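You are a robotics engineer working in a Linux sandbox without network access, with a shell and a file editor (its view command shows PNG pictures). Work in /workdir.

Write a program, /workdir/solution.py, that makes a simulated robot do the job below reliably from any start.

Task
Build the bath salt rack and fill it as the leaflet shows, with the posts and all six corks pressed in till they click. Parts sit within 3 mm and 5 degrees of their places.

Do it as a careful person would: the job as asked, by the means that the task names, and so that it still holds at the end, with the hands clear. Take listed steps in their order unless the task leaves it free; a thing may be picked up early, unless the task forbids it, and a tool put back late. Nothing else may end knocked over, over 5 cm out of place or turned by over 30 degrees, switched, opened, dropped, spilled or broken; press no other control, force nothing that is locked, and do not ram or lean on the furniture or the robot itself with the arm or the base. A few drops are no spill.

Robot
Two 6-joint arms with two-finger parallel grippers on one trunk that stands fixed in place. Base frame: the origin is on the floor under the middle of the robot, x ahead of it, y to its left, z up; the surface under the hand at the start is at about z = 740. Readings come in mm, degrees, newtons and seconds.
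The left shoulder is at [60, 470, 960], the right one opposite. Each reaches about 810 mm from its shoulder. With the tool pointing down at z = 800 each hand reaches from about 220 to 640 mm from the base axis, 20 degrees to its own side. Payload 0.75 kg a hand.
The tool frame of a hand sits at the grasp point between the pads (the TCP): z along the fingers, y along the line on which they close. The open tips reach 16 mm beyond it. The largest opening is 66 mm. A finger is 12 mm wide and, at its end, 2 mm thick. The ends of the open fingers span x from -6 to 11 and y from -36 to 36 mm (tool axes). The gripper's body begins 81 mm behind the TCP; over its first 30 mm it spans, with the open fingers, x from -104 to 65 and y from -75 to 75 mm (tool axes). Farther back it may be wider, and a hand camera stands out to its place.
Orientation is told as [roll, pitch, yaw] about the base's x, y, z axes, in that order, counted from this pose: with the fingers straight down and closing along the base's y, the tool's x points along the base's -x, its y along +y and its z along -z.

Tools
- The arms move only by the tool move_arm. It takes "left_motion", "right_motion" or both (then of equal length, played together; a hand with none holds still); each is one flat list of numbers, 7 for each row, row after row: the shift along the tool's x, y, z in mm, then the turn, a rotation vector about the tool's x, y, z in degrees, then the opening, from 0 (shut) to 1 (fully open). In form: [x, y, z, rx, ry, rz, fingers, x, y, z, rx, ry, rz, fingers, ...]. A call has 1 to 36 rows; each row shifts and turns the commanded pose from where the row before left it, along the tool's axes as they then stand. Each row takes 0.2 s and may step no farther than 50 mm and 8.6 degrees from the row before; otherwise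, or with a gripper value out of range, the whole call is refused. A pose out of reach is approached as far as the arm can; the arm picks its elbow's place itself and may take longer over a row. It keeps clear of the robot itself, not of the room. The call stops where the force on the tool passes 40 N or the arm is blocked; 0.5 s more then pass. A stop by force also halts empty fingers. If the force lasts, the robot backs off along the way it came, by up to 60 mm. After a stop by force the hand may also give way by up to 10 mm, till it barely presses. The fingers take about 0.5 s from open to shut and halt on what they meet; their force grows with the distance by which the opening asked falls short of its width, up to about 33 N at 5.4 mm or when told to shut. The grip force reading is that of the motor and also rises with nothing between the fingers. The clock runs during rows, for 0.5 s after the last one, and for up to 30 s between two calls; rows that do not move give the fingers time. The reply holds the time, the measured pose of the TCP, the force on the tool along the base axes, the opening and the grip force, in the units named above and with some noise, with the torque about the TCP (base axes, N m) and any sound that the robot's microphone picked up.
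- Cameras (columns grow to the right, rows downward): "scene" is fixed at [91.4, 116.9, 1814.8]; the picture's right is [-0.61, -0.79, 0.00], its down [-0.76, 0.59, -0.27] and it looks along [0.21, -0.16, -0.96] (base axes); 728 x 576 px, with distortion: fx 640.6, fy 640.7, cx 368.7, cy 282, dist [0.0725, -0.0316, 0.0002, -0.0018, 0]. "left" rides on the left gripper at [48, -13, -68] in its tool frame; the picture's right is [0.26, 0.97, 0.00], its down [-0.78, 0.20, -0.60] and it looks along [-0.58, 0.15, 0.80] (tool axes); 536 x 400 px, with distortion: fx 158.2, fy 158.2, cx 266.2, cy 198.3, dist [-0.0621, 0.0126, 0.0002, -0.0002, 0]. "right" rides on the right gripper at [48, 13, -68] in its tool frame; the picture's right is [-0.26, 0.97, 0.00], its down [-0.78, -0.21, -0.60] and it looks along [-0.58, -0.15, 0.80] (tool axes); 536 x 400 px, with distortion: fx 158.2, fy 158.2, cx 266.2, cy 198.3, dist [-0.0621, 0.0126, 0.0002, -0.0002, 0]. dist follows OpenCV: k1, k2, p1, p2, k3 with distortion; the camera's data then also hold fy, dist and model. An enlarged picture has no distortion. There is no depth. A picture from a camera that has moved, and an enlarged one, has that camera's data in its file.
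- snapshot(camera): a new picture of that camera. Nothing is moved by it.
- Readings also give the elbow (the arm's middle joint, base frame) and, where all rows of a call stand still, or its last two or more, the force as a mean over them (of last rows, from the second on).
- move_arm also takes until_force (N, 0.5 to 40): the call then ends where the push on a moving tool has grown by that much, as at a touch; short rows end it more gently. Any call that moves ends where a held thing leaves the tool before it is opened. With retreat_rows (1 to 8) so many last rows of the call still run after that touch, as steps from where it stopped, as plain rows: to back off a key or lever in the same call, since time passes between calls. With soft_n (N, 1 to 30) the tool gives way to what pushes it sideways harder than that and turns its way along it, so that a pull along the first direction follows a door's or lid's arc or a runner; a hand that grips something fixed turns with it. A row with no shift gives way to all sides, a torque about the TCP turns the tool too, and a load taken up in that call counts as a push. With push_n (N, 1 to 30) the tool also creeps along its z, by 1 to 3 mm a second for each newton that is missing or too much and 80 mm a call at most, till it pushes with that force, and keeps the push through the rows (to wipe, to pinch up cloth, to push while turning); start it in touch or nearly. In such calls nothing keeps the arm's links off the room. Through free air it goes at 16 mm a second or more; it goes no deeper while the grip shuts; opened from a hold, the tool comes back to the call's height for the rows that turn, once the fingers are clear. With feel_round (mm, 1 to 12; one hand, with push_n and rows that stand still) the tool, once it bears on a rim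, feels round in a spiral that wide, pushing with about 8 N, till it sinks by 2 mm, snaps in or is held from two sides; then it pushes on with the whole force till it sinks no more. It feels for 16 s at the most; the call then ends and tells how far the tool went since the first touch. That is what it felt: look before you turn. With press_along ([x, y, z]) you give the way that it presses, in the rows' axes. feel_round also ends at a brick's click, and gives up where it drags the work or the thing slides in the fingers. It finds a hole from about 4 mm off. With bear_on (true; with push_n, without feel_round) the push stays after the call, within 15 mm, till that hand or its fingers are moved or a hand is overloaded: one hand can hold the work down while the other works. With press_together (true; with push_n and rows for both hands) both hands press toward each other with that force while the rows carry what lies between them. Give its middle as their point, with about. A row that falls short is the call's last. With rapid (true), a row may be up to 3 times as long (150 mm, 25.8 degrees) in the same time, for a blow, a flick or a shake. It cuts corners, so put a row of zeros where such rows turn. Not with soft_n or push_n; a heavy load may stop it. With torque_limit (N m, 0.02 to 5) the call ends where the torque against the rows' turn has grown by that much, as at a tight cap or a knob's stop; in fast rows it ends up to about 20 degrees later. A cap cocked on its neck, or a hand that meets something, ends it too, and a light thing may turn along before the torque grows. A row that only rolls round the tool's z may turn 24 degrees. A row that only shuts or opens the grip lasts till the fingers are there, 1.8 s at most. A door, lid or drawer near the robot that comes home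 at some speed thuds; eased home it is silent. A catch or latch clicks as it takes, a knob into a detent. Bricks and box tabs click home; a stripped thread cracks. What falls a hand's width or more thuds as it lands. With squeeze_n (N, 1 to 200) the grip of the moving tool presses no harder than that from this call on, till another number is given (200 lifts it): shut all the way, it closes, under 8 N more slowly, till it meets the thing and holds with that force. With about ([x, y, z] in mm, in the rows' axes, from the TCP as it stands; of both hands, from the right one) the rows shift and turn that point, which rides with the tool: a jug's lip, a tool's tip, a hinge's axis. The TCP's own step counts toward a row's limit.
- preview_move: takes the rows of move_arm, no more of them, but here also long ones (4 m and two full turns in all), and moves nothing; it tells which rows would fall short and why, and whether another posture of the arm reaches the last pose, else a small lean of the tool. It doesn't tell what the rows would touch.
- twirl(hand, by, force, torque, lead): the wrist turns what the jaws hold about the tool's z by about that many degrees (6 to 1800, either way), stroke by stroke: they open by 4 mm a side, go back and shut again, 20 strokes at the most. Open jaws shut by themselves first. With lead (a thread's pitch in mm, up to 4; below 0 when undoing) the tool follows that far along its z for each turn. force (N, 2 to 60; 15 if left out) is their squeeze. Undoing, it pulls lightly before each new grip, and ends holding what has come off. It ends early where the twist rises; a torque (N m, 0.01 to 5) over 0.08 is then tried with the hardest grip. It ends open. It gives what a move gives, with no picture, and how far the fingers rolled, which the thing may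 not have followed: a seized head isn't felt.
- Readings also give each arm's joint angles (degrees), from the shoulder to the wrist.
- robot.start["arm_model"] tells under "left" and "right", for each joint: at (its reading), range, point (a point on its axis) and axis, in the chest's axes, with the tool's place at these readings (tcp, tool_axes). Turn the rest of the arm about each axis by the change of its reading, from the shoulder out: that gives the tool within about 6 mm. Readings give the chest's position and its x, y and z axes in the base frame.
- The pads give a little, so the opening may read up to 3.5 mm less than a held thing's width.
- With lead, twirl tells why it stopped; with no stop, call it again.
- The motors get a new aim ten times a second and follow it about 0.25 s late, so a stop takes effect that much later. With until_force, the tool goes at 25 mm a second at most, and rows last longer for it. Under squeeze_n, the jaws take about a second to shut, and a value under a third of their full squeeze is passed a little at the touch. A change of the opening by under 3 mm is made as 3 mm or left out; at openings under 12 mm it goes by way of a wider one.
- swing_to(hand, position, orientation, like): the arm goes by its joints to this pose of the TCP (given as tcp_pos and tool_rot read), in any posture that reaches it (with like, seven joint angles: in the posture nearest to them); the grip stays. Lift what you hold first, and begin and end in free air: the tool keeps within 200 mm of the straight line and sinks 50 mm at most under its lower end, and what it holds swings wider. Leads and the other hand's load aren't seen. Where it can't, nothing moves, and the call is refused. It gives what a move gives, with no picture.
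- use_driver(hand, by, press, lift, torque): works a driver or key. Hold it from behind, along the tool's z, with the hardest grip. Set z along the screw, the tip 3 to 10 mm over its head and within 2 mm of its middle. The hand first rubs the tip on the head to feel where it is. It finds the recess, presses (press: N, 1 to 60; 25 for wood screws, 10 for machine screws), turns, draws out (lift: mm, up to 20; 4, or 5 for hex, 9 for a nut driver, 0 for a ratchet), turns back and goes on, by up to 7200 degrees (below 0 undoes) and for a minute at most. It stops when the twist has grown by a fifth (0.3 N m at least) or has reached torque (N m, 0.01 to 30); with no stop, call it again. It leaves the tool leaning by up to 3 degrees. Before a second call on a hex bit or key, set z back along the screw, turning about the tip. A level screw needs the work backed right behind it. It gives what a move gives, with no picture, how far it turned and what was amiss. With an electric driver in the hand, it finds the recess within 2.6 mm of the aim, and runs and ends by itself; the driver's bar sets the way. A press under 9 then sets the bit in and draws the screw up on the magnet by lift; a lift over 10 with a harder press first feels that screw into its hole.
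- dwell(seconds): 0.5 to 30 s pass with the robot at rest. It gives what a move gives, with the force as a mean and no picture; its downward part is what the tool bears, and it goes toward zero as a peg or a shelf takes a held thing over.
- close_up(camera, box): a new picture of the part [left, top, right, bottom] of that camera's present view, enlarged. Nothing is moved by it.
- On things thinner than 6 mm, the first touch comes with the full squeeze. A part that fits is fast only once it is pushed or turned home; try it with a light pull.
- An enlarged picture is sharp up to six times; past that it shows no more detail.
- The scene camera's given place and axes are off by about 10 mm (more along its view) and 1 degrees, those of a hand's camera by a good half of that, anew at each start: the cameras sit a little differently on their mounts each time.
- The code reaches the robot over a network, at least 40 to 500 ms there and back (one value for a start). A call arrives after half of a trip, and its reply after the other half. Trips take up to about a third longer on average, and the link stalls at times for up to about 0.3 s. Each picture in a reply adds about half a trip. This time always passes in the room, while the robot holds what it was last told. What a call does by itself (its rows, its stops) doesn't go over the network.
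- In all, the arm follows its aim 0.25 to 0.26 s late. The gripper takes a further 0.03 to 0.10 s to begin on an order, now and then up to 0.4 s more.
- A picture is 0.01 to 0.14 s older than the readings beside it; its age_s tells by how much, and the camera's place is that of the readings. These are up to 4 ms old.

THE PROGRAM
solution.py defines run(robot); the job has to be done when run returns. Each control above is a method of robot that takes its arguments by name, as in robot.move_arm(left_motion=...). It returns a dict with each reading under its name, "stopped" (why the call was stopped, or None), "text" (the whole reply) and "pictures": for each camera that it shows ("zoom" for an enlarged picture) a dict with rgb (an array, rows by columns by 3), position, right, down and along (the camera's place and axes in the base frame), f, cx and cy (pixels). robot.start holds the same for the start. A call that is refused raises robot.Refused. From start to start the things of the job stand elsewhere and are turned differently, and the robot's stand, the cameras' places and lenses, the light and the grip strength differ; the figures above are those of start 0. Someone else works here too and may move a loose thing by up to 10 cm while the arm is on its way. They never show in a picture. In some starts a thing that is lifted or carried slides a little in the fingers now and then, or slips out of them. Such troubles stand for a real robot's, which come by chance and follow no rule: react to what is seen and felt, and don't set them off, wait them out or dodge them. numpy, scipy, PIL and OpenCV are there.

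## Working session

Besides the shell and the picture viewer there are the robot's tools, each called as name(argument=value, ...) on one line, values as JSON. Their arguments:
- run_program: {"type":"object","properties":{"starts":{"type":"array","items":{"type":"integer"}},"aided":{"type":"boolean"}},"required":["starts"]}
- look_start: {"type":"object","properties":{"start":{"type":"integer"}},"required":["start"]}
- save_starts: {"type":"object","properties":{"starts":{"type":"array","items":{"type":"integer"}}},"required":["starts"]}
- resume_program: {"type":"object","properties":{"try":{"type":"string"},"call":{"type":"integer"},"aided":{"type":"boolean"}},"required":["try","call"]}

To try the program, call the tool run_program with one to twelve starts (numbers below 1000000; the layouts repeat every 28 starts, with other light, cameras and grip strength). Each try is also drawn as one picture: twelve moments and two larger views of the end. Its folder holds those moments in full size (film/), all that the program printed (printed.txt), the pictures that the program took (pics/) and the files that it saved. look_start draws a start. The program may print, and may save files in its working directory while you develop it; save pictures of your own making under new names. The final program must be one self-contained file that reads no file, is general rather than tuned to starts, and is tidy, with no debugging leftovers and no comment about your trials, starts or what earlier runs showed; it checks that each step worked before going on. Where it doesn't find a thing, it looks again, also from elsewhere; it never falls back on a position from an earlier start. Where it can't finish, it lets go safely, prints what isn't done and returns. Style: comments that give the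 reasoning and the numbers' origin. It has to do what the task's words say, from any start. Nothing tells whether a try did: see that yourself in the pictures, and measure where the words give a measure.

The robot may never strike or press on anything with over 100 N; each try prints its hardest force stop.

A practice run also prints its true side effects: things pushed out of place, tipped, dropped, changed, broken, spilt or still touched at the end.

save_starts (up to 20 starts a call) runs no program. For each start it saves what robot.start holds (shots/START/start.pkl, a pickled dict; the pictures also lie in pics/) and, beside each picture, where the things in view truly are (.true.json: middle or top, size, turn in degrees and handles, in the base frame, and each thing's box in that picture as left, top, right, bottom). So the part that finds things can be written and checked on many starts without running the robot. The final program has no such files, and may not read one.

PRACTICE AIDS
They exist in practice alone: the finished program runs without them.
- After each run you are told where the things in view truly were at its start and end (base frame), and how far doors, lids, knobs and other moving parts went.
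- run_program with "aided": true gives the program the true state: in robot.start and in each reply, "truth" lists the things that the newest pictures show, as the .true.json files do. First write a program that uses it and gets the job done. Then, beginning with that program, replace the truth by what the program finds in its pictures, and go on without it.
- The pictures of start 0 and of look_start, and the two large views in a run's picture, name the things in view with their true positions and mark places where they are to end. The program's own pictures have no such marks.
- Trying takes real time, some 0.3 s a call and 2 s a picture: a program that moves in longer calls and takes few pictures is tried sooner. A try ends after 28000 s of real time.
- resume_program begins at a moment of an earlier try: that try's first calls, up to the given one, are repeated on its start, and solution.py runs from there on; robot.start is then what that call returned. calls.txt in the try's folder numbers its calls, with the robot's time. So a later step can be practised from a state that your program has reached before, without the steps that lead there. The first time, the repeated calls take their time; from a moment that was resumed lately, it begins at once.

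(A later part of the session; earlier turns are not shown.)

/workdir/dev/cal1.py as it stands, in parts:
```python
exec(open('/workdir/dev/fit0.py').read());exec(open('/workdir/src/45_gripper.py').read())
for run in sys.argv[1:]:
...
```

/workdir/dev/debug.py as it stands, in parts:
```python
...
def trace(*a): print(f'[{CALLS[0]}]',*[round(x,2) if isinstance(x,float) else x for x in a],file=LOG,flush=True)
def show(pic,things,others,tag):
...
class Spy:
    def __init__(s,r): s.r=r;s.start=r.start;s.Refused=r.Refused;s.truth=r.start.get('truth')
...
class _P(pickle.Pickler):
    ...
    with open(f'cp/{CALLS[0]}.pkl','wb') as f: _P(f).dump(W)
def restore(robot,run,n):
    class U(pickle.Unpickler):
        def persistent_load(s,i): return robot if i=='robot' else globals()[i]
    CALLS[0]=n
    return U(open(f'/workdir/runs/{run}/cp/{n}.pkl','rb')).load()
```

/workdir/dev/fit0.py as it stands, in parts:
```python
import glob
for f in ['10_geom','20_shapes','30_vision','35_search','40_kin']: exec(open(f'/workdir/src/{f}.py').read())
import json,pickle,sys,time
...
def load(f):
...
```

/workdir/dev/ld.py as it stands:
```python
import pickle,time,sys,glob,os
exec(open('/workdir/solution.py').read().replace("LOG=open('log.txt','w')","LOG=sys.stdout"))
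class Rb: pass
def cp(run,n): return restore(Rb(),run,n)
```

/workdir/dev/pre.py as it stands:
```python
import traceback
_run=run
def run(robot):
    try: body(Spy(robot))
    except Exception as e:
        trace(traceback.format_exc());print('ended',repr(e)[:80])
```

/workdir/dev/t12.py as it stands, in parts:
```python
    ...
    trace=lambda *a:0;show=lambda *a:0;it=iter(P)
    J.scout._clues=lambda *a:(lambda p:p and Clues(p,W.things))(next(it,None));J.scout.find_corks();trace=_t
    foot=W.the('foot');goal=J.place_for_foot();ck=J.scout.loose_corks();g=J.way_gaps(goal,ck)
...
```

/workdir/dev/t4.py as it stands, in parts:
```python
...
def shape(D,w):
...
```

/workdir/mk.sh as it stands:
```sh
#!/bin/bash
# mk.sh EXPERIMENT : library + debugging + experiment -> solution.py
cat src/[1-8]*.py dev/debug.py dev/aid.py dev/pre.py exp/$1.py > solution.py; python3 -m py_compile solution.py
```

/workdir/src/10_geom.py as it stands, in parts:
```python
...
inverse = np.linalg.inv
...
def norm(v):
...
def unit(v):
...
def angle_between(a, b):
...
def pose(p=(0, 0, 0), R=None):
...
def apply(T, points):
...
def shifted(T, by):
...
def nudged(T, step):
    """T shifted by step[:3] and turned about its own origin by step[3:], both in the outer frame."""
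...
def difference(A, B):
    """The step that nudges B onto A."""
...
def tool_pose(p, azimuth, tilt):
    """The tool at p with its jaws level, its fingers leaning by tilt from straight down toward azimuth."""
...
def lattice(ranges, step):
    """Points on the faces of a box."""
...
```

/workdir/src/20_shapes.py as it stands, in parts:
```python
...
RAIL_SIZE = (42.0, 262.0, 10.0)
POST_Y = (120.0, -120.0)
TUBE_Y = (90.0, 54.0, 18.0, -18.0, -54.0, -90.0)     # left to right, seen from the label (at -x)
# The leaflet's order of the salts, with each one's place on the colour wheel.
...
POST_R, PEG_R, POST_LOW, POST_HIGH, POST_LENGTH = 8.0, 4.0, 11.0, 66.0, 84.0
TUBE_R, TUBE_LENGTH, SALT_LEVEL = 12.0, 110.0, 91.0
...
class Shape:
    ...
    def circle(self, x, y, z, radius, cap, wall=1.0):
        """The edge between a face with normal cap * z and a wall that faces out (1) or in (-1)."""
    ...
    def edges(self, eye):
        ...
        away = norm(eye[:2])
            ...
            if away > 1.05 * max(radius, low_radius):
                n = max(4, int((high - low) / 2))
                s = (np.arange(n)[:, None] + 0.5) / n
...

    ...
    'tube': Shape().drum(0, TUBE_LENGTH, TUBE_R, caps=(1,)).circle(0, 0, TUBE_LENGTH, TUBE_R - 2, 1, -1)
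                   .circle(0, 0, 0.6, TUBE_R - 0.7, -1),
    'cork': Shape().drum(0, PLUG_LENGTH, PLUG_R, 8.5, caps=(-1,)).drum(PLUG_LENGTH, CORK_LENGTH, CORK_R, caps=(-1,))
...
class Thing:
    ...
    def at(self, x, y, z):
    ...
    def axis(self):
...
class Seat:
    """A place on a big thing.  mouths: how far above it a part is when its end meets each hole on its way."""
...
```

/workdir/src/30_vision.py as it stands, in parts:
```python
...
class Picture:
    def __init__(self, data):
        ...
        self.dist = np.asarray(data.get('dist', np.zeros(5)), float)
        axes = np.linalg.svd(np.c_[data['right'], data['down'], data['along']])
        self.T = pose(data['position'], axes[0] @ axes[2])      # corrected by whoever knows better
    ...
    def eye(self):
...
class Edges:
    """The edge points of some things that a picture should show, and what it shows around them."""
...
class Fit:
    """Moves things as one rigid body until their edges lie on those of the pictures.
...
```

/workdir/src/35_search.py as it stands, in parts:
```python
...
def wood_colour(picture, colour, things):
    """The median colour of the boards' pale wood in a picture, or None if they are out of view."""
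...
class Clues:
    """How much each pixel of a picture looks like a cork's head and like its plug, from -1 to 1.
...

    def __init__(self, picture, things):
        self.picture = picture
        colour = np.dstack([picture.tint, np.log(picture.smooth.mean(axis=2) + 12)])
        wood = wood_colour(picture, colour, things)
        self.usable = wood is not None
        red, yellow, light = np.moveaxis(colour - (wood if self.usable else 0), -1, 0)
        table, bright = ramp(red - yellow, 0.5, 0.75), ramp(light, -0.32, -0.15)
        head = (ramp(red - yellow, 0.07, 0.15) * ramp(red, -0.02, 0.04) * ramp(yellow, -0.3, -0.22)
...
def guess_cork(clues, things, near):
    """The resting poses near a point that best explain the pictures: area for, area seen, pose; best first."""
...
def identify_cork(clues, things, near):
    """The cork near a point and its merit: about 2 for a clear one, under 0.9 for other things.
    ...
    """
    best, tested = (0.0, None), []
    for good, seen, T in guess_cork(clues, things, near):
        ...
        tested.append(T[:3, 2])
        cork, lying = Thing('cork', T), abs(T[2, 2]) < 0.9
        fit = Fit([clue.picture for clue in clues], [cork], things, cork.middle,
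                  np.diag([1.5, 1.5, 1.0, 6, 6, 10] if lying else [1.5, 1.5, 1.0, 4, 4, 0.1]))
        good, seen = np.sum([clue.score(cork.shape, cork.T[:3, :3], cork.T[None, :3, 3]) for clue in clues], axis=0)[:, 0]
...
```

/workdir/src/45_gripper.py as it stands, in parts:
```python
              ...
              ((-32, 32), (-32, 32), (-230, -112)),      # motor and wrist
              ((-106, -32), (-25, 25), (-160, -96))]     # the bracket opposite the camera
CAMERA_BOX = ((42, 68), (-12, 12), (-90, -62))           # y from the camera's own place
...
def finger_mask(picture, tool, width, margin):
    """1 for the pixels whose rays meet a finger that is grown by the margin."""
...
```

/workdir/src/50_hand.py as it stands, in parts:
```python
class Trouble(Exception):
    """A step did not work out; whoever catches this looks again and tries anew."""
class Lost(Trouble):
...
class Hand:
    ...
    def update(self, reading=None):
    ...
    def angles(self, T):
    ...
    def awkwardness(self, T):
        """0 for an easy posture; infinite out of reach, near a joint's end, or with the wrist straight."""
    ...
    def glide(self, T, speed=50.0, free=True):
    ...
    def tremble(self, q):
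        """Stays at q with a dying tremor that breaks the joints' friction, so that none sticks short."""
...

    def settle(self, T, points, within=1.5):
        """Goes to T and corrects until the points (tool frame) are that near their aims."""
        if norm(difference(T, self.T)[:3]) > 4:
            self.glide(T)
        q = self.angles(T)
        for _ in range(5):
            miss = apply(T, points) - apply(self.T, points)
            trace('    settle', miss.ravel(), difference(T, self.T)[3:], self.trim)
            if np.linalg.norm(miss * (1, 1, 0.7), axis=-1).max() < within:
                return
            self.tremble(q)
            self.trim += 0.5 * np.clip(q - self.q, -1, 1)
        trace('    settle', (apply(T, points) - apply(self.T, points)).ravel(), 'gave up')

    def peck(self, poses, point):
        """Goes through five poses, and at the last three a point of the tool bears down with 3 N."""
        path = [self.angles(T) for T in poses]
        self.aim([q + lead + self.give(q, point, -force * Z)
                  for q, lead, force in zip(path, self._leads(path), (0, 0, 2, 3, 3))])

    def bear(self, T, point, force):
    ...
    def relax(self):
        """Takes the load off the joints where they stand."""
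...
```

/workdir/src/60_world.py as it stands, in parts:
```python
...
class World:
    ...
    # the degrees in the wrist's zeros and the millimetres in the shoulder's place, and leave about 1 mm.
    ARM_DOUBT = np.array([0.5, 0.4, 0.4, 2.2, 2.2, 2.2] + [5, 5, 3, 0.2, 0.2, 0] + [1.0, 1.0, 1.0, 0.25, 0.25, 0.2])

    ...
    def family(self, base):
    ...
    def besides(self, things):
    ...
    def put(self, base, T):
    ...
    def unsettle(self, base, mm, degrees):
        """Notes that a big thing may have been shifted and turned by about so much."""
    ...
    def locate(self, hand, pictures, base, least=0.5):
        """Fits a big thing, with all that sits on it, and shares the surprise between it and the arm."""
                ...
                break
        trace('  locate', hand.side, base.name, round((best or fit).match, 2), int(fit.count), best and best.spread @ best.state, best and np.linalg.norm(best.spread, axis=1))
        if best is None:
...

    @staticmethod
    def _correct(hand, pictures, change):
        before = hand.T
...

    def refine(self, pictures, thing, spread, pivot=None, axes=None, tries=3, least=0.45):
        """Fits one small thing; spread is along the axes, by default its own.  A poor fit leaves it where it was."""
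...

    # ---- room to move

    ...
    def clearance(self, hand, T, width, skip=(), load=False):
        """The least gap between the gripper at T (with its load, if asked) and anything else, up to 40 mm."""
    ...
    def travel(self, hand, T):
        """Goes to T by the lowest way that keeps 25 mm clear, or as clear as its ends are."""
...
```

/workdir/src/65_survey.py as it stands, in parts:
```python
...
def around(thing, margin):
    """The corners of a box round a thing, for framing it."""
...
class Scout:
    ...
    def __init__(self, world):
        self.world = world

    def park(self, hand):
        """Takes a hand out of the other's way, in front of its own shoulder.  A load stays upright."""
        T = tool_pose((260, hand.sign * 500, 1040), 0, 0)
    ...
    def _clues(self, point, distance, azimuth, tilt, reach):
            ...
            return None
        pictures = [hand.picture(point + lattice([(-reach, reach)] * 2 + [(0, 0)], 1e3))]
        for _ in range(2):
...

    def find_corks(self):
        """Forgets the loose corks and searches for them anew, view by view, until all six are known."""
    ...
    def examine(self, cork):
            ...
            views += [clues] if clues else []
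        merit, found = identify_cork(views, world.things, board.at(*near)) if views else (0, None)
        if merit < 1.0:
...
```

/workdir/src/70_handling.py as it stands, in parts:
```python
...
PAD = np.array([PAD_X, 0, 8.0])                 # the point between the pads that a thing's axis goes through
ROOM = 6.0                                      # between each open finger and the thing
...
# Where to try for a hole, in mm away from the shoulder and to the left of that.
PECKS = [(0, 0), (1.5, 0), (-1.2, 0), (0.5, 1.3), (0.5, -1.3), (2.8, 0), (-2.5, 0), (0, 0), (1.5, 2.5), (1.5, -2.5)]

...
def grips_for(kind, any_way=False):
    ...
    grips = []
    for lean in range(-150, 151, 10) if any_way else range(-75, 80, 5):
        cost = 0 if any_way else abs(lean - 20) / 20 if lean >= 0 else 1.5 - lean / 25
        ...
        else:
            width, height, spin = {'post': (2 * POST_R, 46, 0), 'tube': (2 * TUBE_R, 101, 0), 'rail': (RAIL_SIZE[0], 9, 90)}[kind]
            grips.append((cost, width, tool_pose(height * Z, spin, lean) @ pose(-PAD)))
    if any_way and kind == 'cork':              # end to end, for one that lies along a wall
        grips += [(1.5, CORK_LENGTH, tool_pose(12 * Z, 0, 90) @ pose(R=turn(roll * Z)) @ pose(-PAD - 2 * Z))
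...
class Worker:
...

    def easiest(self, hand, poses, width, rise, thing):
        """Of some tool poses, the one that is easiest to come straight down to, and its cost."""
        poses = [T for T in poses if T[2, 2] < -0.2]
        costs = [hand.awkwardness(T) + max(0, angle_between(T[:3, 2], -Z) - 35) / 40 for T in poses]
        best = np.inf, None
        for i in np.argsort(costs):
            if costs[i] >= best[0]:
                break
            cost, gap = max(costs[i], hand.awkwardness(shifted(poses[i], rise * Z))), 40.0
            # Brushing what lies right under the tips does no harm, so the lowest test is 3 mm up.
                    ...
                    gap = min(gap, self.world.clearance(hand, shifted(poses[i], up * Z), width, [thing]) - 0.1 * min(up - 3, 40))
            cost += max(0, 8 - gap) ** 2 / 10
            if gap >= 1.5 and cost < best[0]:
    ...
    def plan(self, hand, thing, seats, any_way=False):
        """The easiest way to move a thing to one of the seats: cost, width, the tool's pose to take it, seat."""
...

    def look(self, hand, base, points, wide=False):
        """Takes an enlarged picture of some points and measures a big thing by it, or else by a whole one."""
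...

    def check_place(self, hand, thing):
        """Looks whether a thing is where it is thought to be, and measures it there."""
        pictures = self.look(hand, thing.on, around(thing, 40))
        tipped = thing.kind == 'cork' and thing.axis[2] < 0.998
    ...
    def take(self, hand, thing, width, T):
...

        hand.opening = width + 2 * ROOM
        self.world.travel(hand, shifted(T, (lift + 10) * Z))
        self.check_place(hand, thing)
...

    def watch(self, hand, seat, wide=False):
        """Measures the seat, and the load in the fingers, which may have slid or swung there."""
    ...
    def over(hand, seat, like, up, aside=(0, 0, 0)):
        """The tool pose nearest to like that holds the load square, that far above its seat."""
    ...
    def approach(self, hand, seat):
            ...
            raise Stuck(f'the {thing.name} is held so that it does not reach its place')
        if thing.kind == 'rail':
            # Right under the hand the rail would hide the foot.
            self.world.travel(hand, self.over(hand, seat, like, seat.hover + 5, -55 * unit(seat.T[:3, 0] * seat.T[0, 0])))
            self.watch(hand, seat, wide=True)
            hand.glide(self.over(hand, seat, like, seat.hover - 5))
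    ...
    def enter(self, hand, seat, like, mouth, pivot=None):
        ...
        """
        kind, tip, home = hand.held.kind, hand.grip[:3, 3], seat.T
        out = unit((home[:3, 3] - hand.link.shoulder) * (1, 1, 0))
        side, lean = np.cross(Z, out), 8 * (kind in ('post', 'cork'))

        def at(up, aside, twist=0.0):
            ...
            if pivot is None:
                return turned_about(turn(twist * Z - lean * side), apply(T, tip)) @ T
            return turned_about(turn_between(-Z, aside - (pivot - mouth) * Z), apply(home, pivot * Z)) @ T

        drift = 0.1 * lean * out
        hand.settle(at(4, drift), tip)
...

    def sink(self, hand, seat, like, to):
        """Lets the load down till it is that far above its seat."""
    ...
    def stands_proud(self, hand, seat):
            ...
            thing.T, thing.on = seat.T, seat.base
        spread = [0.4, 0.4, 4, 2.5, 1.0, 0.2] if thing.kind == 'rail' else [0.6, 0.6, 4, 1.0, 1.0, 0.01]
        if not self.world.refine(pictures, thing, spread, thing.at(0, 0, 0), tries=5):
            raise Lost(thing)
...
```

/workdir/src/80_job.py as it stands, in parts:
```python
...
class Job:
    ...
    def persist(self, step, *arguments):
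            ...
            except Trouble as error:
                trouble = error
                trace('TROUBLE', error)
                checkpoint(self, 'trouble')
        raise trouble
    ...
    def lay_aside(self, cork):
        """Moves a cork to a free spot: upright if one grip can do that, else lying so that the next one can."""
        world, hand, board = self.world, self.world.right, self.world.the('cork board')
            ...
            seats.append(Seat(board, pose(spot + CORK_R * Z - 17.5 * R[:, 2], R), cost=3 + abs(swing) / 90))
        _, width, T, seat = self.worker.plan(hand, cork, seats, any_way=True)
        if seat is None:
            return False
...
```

View /tmp/m.png

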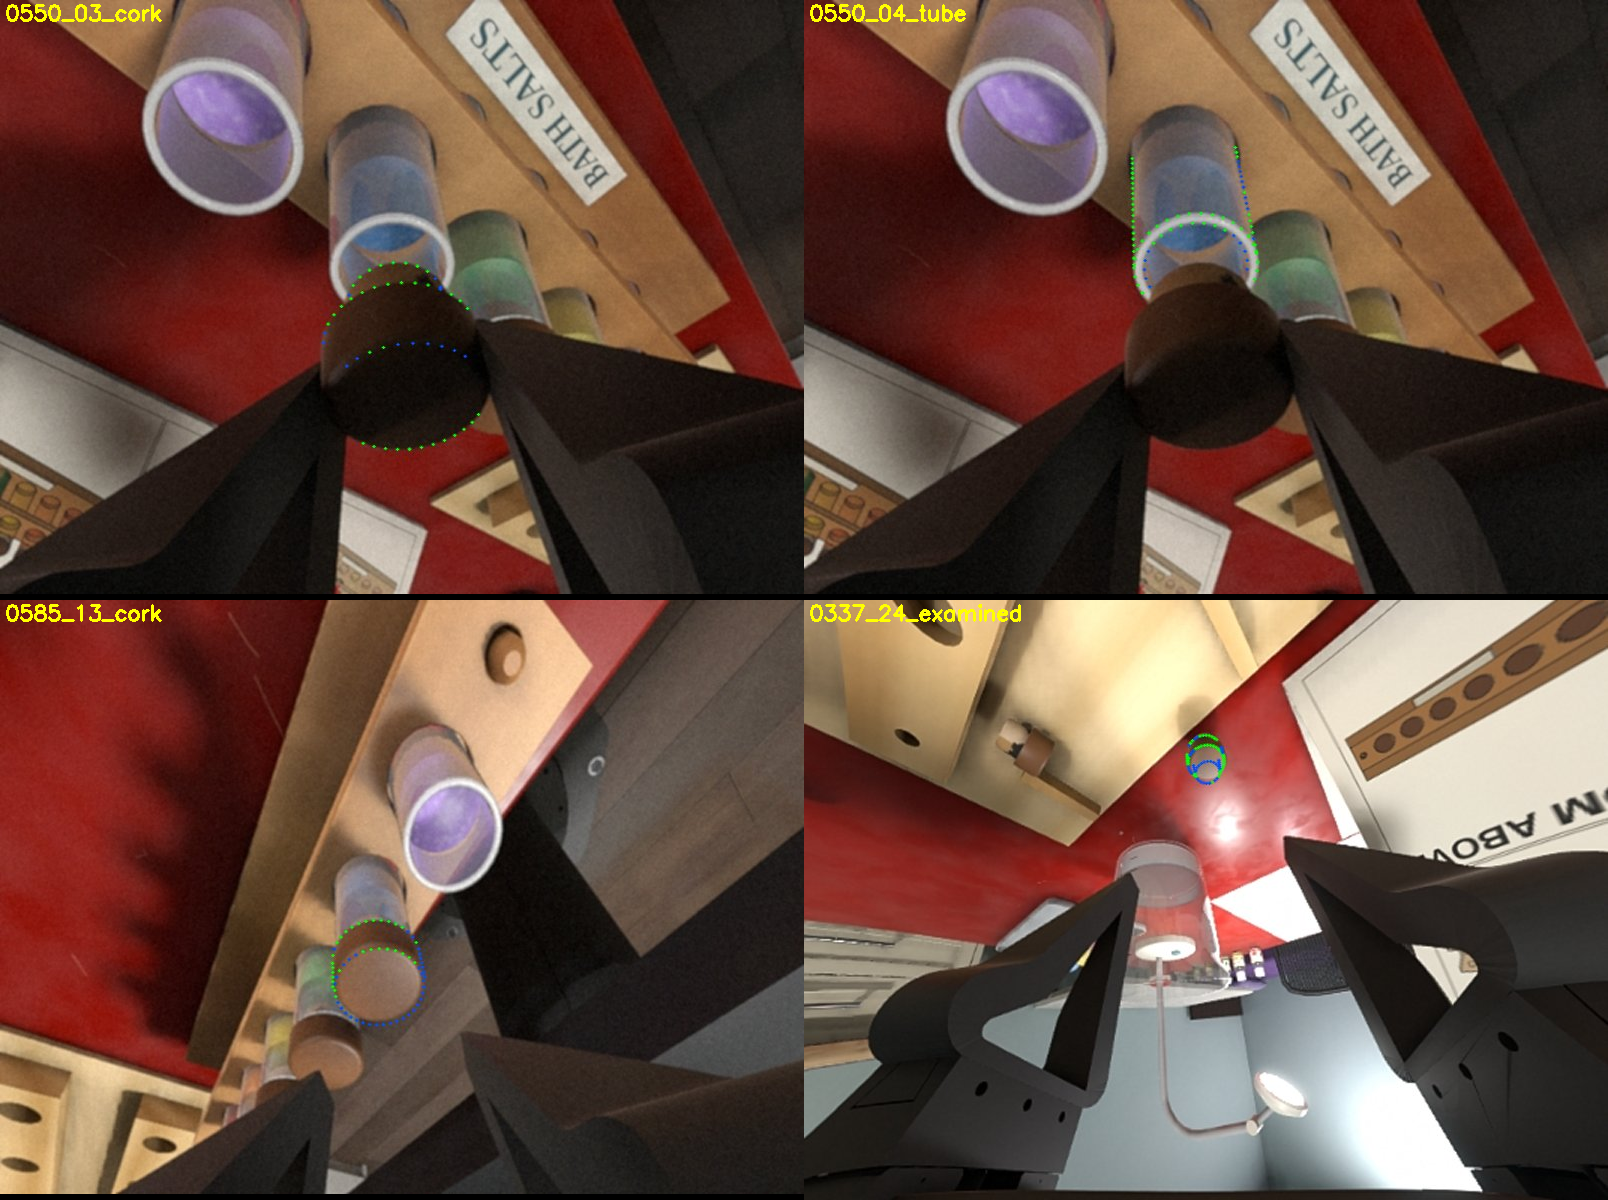

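```bash
cd /workdir && cat > ed.py <<'EOF'
def sub(p,old,new,n=1):
    p='/workdir/src/'+p+'.py' if '/' not in p else p
    s=open(p).read();assert s.count(old)>=1,(p,old[:60]);assert n!=1 or s.count(old)==1,(p,'many',old[:60])
    open(p,'w').write(s.replace(old,new))
def between(p,a,b,new):
    p='/workdir/src/'+p+'.py';s=open(p).read();i=s.index(a);j=s.index(b,i+1) if b else len(s)
    open(p,'w').write(s[:i]+new+s[j:])
EOF
python3 - <<'EOF'
from ed import *
# shapes
sub('20_shapes',"n = max(4, int((high - low) / 2))","n = int(np.clip((high - low) / 2, 4, 24))")
sub('20_shapes',""".circle(0, 0, 0.6, TUBE_R - 0.7, -1),""",""".circle(0, 0, 1.5, TUBE_R, -1),                        # its lower edge is rounded""")
sub('20_shapes',"TUBE_Y = (90.0","PITCH = 36.0\nTUBE_Y = (90.0")
sub('45_gripper',"((-106, -32), (-25, 25), (-160, -96))]","((-106, -32), (-28, 28), (-160, -81))]")
# alias check
sub('60_world',"""        trace('  locate', hand.side""","""        if best and base.kind == 'foot' and (pictures[0].whole or norm(best.spread[:2]) > 5):
            best = self._against_neighbours(best, base)
        trace('  locate', hand.side""")
sub('60_world',"""    @staticmethod
    def _correct""","""    def _against_neighbours(self, fit, foot):
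        \"\"\"The rack's holes repeat, so a fit may be one off.  Returns the right one, or None if that is too far.\"\"\"
        before = foot.T
        for way in (PITCH, -PITCH):
            start = shifted(fit.move, way * before[:3, 1])
            self.put(foot, start @ before)
            rival = Fit(fit.pictures, fit.things, fit.others, fit.pivot, fit.spread)
            self.put(foot, before)
            trace('    rival', fit.match, rival.match, rival.count)
            if rival.count > 30 and rival.match > fit.match + 0.03:
                rival.move = rival.move @ start
                rival.state = np.linalg.solve(fit.spread, difference(rival.move @ pose(fit.pivot), pose(fit.pivot)))
                return rival if norm(rival.state) < 5 else None
        return fit

    def look(self, hand, base, points, wide=False):
        \"\"\"Takes an enlarged picture of some points and measures a big thing by it, or else by a whole one.\"\"\"
        pictures = [hand.picture(points)]
        if wide or not self.locate(hand, pictures, base):
            pictures.insert(0, hand.picture())
            if not self.locate(hand, pictures, base):
                raise Lost(base)
        return pictures

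    def in_view(self, hand, T, base):
        \"\"\"How many of a big thing's edge points the camera would see past the load, with the tool at T.\"\"\"
        lens = hand.lens
        lens.T = T @ hand.mount
        lens.blind = finger_mask(lens, T, hand.width, 1.5)
        return Edges(lens, self.family(base), [Thing(hand.held.kind, T @ hand.grip)]).weight.sum()

    @staticmethod
    def _correct""")
sub('60_world',"[5, 5, 3, 0.2, 0.2, 0]","[7, 7, 3, 0.2, 0.2, 0]")
sub('30_vision',"        axes = np.linalg.svd(","        self.whole = self.dist.any()                            # an enlarged picture has no distortion\n        axes = np.linalg.svd(")
between('60_world','    def refine(','    # ---- room to move','''    def refine(self, pictures, thing, spread, pivot=None, axes=None, starts=(), least=0.45):
        """Fits one small thing; spread is along the axes, by default its own.  A poor fit leaves it where it was.

        starts: steps along those axes from which it is tried as well.  They count only if they fit clearly better.
        """
        before, best = thing.T, (-1.0, None, None)
        axes = np.kron(np.eye(2), thing.T[:3, :3] if axes is None else axes)
        pivot = thing.middle if pivot is None else pivot
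        for step in [np.zeros(6)] * 2 + list(starts):
            thing.T = nudged(pose(pivot), axes @ step) @ pose(-pivot) @ before
            fit = Fit(pictures, [thing], self.besides([thing]), pivot, axes * spread)
            best = max(best, (fit.match * (fit.count > 12) - 0.07 * np.any(step), thing.T, fit), key=lambda trial: trial[0])
            if best[0] > 0.8:
                break
        thing.T = best[1]
        trace('  refine', thing.name, round(best[2].match, 2), int(best[2].count), axes.T @ difference(thing.T @ inverse(before) @ pose(pivot), pose(pivot)), np.sqrt(np.diag(best[2].doubt)))
        show(pictures[-1], [thing], self.besides([thing]), thing.kind)
        thing.T = best[1] if best[0] > least else before
        return best[0] > least

''')
# hand
between('50_hand','    def settle(','    def peck(','''    def settle(self, T, points, within=1.5):
        """Goes to T and corrects until the points (tool frame) are that near their aims."""
        trim = self.trim.copy()
        if norm(difference(T, self.T)[:3]) > 4:
            self.glide(T)
        q = self.angles(T)
        for i in range(5):
            miss = apply(T, points) - apply(self.T, points)
            trace('    settle', miss.ravel(), difference(T, self.T)[3:], self.trim)
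            if np.linalg.norm(miss * (1, 1, 0.7), axis=-1).max() < within:
                return
            if i and np.min(miss[..., 2]) < -4.5:       # in free air one tremor leaves 3 mm at the most
                self.trim = trim
                self.relax()
                raise Trouble(f'the {self.side} hand rests on something')
            self.tremble(q)
            self.trim += 0.5 * np.clip(q - self.q, -1, 1)
        trace('    settle', (apply(T, points) - apply(self.T, points)).ravel(), 'gave up')

''')
# handling
between('70_handling','    def look(','    def check_place','')
sub('70_handling',"self.look(hand","self.world.look(hand",0)
sub('70_handling',"""            width, height, spin = {'post': (2 * POST_R, 46, 0), 'tube': (2 * TUBE_R, 101, 0), 'rail': (RAIL_SIZE[0], 9, 90)}[kind]
            grips.append((cost, width, tool_pose(height * Z, spin, lean) @ pose(-PAD)))
""","""            # Where there is room a tube is held low, so that it may slide a good way without falling.
            width, heights, spin = {'post': (2 * POST_R, [46], 0), 'tube': (2 * TUBE_R, [90, 96, 101], 0),
                                    'rail': (RAIL_SIZE[0], [9], 90)}[kind]
            grips += [(cost + 0.7 * i, width, tool_pose(height * Z, spin, lean) @ pose(-PAD)) for i, height in enumerate(heights)]
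""")
sub('70_handling',"""        self.world = world

    # ---- choosing""","""        self.world = world
        self.attempt, self.failures = None, []      # tool poses: the one being tried, and those that went wrong

    # ---- choosing""")
sub('70_handling',"""        costs = [hand.awkwardness(T) + max(0, angle_between(T[:3, 2], -Z) - 35) / 40 for T in poses]
""","""        costs = [hand.awkwardness(T) + max(0, angle_between(T[:3, 2], -Z) - 35) / 40
                 + sum(1.5 for old in self.failures if norm(difference(T, old)) < 22) for T in poses]
""")
sub('70_handling',"cost, gap = max(costs[i], hand.awkwardness(shifted(poses[i], rise * Z))), 40.0","cost, gap = max(costs[i], hand.awkwardness(shifted(poses[i], rise * Z))), 40.0")
sub('70_handling',"cost += max(0, 8 - gap) ** 2 / 10","cost += max(0, 8 - gap) ** 2 / 7")
sub('70_handling',"""        hand.opening = width + 2 * ROOM
        self.world.travel(hand, shifted(T, (lift""","""        hand.opening, self.attempt = width + 2 * ROOM, T
        self.world.travel(hand, shifted(T, (lift""")
between('70_handling','    def watch(','    @staticmethod','''    def watch(self, hand, seat, wide=False, touched=False):
        """Measures the seat, and the load in the fingers, which may have slid there, or swung if it was touched."""
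        world, thing = self.world, hand.held
        pictures = world.look(hand, seat.base, np.r_[around(thing, 12), apply(seat.T, lattice([(-20, 20)] * 3, 40))], wide)
        record('watch', self, pictures, hand, seat, wide, touched)
        # It can slide along its axis, and swing about the line between the pads.
        along = thing.axis if abs(hand.grip[1, 2]) < 0.7 else hand.T[:3, 2]
        axes, pivot = np.c_[np.cross(hand.T[:3, 1], along), hand.T[:3, 1], along], apply(hand.T, PAD)
        spread = [1.0, 0.4, 1.5, 0.8, {'cork': 5.0, 'post': 2.0}.get(thing.kind, 1.0) * (1 + touched), 0.5]
        slides = (0, -3.5, 3.5, -7, 7, -10.5, -14, -17.5)
        for swings, least in (((0,), 0.62), ((0, 6, -6, 12, -12, 20, -20), 0.4)):
            starts = [np.array([0, 0, slide, 0, swing, 0]) for swing in swings for slide in slides][1:]
            if world.refine(pictures, thing, spread, pivot, axes, starts, least):
                break
        else:
            raise Trouble(f'the {thing.name} is not seen in the fingers')
        hand.grip = inverse(hand.T) @ thing.T
        if seat.tube:
            world.refine(pictures[-1:], seat.tube, [0.3, 0.3, 0.2, 0.7, 0.7, 0.01], seat.tube.at(0, 0, 20))
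        trace('  at', self.offset(hand, seat), thing.axis * 57.3, 'grip', apply(inverse(hand.grip), PAD))

''')
sub('70_handling',"""        if thing.kind == 'rail':
            # Right under the hand the rail would hide the foot.
            self.world.travel(hand, self.over(hand, seat, like, seat.hover + 5, -55 * unit(seat.T[:3, 0] * seat.T[0, 0])))
""","""        self.attempt = like
        if thing.kind == 'rail':
            # Right under the hand the rail would hide the foot.
            beside = [self.over(hand, seat, like, seat.hover + 5, x * seat.T[:3, 0]) for x in (-65, -45, 45, 65)]
            self.world.travel(hand, max(beside, key=lambda T: self.world.in_view(hand, T, seat.base) * (
                hand.awkwardness(T) < np.inf and self.world.clearance(hand, T, hand.span, load=True) > 10)))
""")
sub('70_handling',"""        kind, tip, home = hand.held.kind, hand.grip[:3, 3], seat.T
        out = unit((home[:3, 3] - hand.link.shoulder) * (1, 1, 0))
""","""        kind = hand.held.kind
        out = unit((seat.T[:3, 3] - hand.link.shoulder) * (1, 1, 0))
""")
sub('70_handling',"apply(T, tip)) @ T","apply(T, hand.grip[:3, 3])) @ T")
sub('70_handling',"apply(home, pivot * Z)","apply(seat.T, pivot * Z)")
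between('70_handling',"        drift = 0.1 * lean * out","    def sink(",'''        for round_, pecks in enumerate(PECKS):
            if round_:
                # The pecks may have moved the work or the load, so both are measured again.
                self.world.unsettle(seat.base, 1.0, 0.4)
                hand.glide(self.over(hand, seat, like, max(mouth, offset[2]) + 7), 25, free=False)
                self.watch(hand, seat, touched=True)
            drift = 0.1 * lean * out
            hand.settle(at(4, drift), hand.grip[:3, 3])
            for i, (a, b) in enumerate(pecks):
                aside, twist = a * out + b * side, (kind == 'rail') * 0.6 * (0, 0, 1, -1)[i % 4]
                hand.peck([at(up, aside + drift, twist) for up in (2, 0, -1.5, -2, -2)], hand.grip[:3, 3])
                offset = self.offset(hand, seat)
                trace('  enter', 5 * round_ + i, offset @ out, offset @ side, offset[2] - mouth, hand.force[2])
                if offset[2] < mouth - 2.5:
                    return True
                if offset[2] > mouth + 3:       # it is not held where it is thought to be
                    break
                drift += 0.4 * np.clip(aside + 0.1 * lean * out - offset, -3, 3) * (1, 1, 0)
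        return False

''')
sub('70_handling',"""PECKS = [(0, 0), (1.5, 0), (-1.2, 0), (0.5, 1.3), (0.5, -1.3), (2.8, 0), (-2.5, 0), (0, 0), (1.5, 2.5), (1.5, -2.5)]""",
"""PECKS = [[(0, 0), (1.5, 0), (-1.5, 0), (0, 1.3), (0, -1.3)],
         [(0, 0), (-2.8, 0), (2.8, 0), (-1.5, 1.8), (-1.5, -1.8), (1.5, -2.2), (1.5, 2.2)]]""")
sub('70_handling',"thing.at(0, 0, 0), tries=5)","thing.at(0, 0, 0), starts=[np.r_[up * Z, 0 * Z] for up in (4, 8)])")
sub('70_handling',"spread = [0.4, 0.4, 4, 2.5, 1.0, 0.2] if thing.kind == 'rail' else [0.6, 0.6, 4, 1.0, 1.0, 0.01]","spread = [0.4, 0.4, 2.5, 2.5, 1.0, 0.2] if thing.kind == 'rail' else [0.6, 0.6, 2.5, 1.0, 1.0, 0.01]")
# job
sub('80_job',"""                trouble = error
""","""                trouble = error
                self.worker.note_failure()
""")
sub('70_handling',"""    def easiest(""","""    def note_failure(self):
        \"\"\"Makes the next try at the same spot come from another side, if there is one.\"\"\"
        if self.attempt is not None:
            self.failures.append(self.attempt)
        self.attempt = None

    def easiest(""")
sub('80_job',"""        _, width, T, seat = self.worker.plan(hand, cork, seats, any_way=True)
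""","""        if cork.axis[2] < 0.95 and norm((cork.middle - apply(board.T, spot))[:2]) > 90:
            # Where there is no room to turn it, it is carried as it lies.
            R = board.T[:3, :3].T @ cork.T[:3, :3]
            seats.append(Seat(board, pose(spot - 17.5 * R[:, 2] * (1, 1, 0) - apply(pose(R=R), cork.shape.fixed[:, 0])[:, 2].min() * Z, R), cost=6))
        _, width, T, seat = self.worker.plan(hand, cork, seats, any_way=True)
""")
sub('80_job',"upright if one grip can do that, else lying so that the next one can.","upright if one grip can do that, else lying so that the next one can.")
# corks: remembered wood, both upright guesses
sub('35_search',"""    def __init__(self, picture, things):
        self.picture = picture
""","""    def __init__(self, picture, things, wood):
        \"\"\"wood: its colour in an earlier picture, for one that shows none.\"\"\"
        self.picture = picture
""")
sub('35_search',"""        wood = wood_colour(picture, colour, things)
        self.usable = wood is not None
        red, yellow, light = np.moveaxis(colour - (wood if self.usable else 0), -1, 0)
""","""        seen = wood_colour(picture, colour, things)
        self.wood = wood if seen is None else seen
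        red, yellow, light = np.moveaxis(colour - self.wood, -1, 0)
""")
between('35_search',"    best, tested = (0.0, None), []","        cork, lying =",'''    best, tested, guesses = (0.0, None), [], guess_cork(clues, things, near)
    if guesses[0][0] < max(100, 0.15 * guesses[0][1]):
        return best
    for good, _, T in guesses:
        # Lying guesses come in dozens; only the few best and unlike ones are worth a fit.
        if abs(T[2, 2]) < 0.9 and (len(tested) > 3 or good < 100 or any(angle_between(T[:3, 2], axis) < 50 for axis in tested)):
            continue
        tested.append(T[:3, 2])
''')
sub('35_search',"else [1.5, 1.5, 1.0, 4, 4, 0.1]","else [2.5, 2.5, 1.0, 4, 4, 0.1]")
between('65_survey',"        pictures = [hand.picture(point + lattice","    def find_corks",'''        try:
            picture = world.look(hand, board, point + lattice([(-reach, reach)] * 2 + [(0, 0)], 1e3))[-1]
        except Lost:
            return None
        clues = Clues(picture, world.things, self.wood)
        self.wood = clues.wood
        return clues

''')
sub('65_survey',"""        self.world = world

    def park""","""        self.world = world
        self.wood = np.array([0.2, 0.35, 5.2])  # the boards' tint and log brightness, till the right camera has seen them

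    def park""")
sub('65_survey',"        merit, found = identify_cork(","        record('examine', self, views, board.at(*near))\n        merit, found = identify_cork(")
sub('/workdir/dev/debug.py',"def restore(","""def _pic_get(p): return dict(jpg=cv2.imencode('.jpg',p.rgb.astype(np.uint8),[cv2.IMWRITE_JPEG_QUALITY,97,cv2.IMWRITE_JPEG_SAMPLING_FACTOR,cv2.IMWRITE_JPEG_SAMPLING_FACTOR_444])[1],blind=cv2.imencode('.png',(p.blind*255).astype(np.uint8))[1],T=p.T,focal=p.focal,centre=p.centre,dist=p.dist)
def _pic_set(p,d):
    if 'jpg' not in d: p.__dict__.update(d);p.whole=p.dist.any();return
    T=d['T'];p.__init__(dict(rgb=cv2.imdecode(d['jpg'],1),f=d['focal'][0],fy=d['focal'][1],cx=d['centre'][0],cy=d['centre'][1],dist=d['dist'],right=T[:3,0],down=T[:3,1],along=T[:3,2],position=T[:3,3]))
    p.blind=cv2.imdecode(d['blind'],0).astype(np.float32)/255
Picture.__getstate__=_pic_get;Picture.__setstate__=_pic_set
Clues.__getstate__=lambda c:dict(picture=c.picture,wood=c.wood)
def record(tag,*objs):
    os.makedirs('rec',exist_ok=True)
    with open(f'rec/{CALLS[0]:04d}_{tag}.pkl','wb') as f: _P(f).dump(objs)
def unrecord(f):
    class U(pickle.Unpickler):
        def persistent_load(s,i): return None if i=='robot' else globals()[i]
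    return U(open(f,'rb')).load()
def restore(""")
EOF
./mk.sh full && sed -i 's/Clues(p,W.things))/Clues(p,W.things,J.scout.wood))/' dev/t12.py && time python3 dev/t12.py 41 36 2>&1 | tail -20
```

```text
== 41 6 foot [382.2 -54.1] 18 -> [289.  -41.1] 703 643
  aside 179 0 35 [0] plan cork right 10.42 130.0 50.32 14.35 [  57.9   33.7  131.6 -125.4   40.6  163.4]
    -> seat cost 3.0
    t 0.6
  direct 72 [-125.1  -81.6   12.4] [0] plan cork right 7.11 55.0 31.57 110.03 [-21.3  18.8 146.4  35.5  42.6  81.3]
== 36 6 foot [542.3 -30.3] 4 -> [425.5 -38.1] 766 702
  aside 1 2 2 [0] plan cork right 0.0 30.0 30.12 178.55 [31.8 53.6 66.4 16.  86.1 26.7]
    -> seat cost 0.0
    t 0.1
  direct 2 [114.9  24.9  12.7] [0] plan cork right 2.51 45.0 43.58 -31.33 [ 26.6  50.7  78.  -60.   42.4  99.3]
  direct 87 [ 33.9 -50.5  20.2] [0] plan cork right 11.88 75.0 18.94 -128.33 [  13.4   55.3   58.4  -11.7   81.6 -163. ]
real	0m9.617s
user	0m13.201s
sys	0m0.156s
```

```bash
cd /workdir && python3 - <<'EOF'
from ed import *
sub('70_handling',"range(-150, 151, 10) if any_way","range(-170, 181, 10) if any_way")
EOF
./mk.sh full && time python3 dev/t12.py 41 50 30 38 2>&1 | tail -24
```

```text
== 41 6 foot [382.2 -54.1] 18 -> [289.  -41.1] 703 643
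  aside 179 0 35 [0] plan cork right 7.76 170.0 9.94 -145.19 [42.  39.1 91.7  1.5 59.  11.2]
    -> seat cost 6
    t 0.9
  direct 72 [-125.1  -81.6   12.4] [0] plan cork right 7.11 55.0 31.57 110.03 [-21.3  18.8 146.4  35.5  42.6  81.3]
== 50 6 foot [501.3 -75.4] 1 -> [394.1 -33.3] 775 680
  aside 179 0 1 [0] plan cork right 5.95 140.0 40.37 -44.6 [ 56.5  46.1  90.  -45.8  62.5 -49.6]
    -> seat cost 3.5
    t 1.5
== 30 6 foot [ 367.8 -122.3] -2 -> [ 285.8 -110. ] 747 707
  aside 0 0 5 [0] plan cork right 0.0 30.0 29.79 -119.47 [ 46.9  35.2 104.9  -7.2  69.1  -8.7]
    -> seat cost 0.0
    t 0.1
  direct 88 [33.4 49.6 20. ] [0] plan cork right inf
== 38 6 foot [490.7 -51.4] 0 -> [378.7 -71. ] 748 708
  aside 0 -3 -3 [0] plan cork right 0.0 30.0 29.83 -119.87 [ 42.2  54.3  65.   -8.8  89.4 -15.5]
    -> seat cost 0.0
    t 0.1
  aside 72 -5 -5 [0] plan cork right 0.59 40.0 32.0 -80.93 [ 55.9  47.6  81.3 -21.9  76.6 -33.5]
    -> seat cost 0.0
    t 0.6
  direct 1 [115.9  37.   11.8] [0] plan cork right 2.79 45.0 45.16 -30.96 [ 31.   45.6  90.2 -68.1  42.5 113. ]
  direct 6 [20.4 -5.1 18.9] [0] plan cork right 0.42 15.0 11.35 -18.5 [ 18.7  31.  104.2 -11.6  36.2  27.1]
real	0m21.402s
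user	0m29.300s
sys	0m0.180s
```

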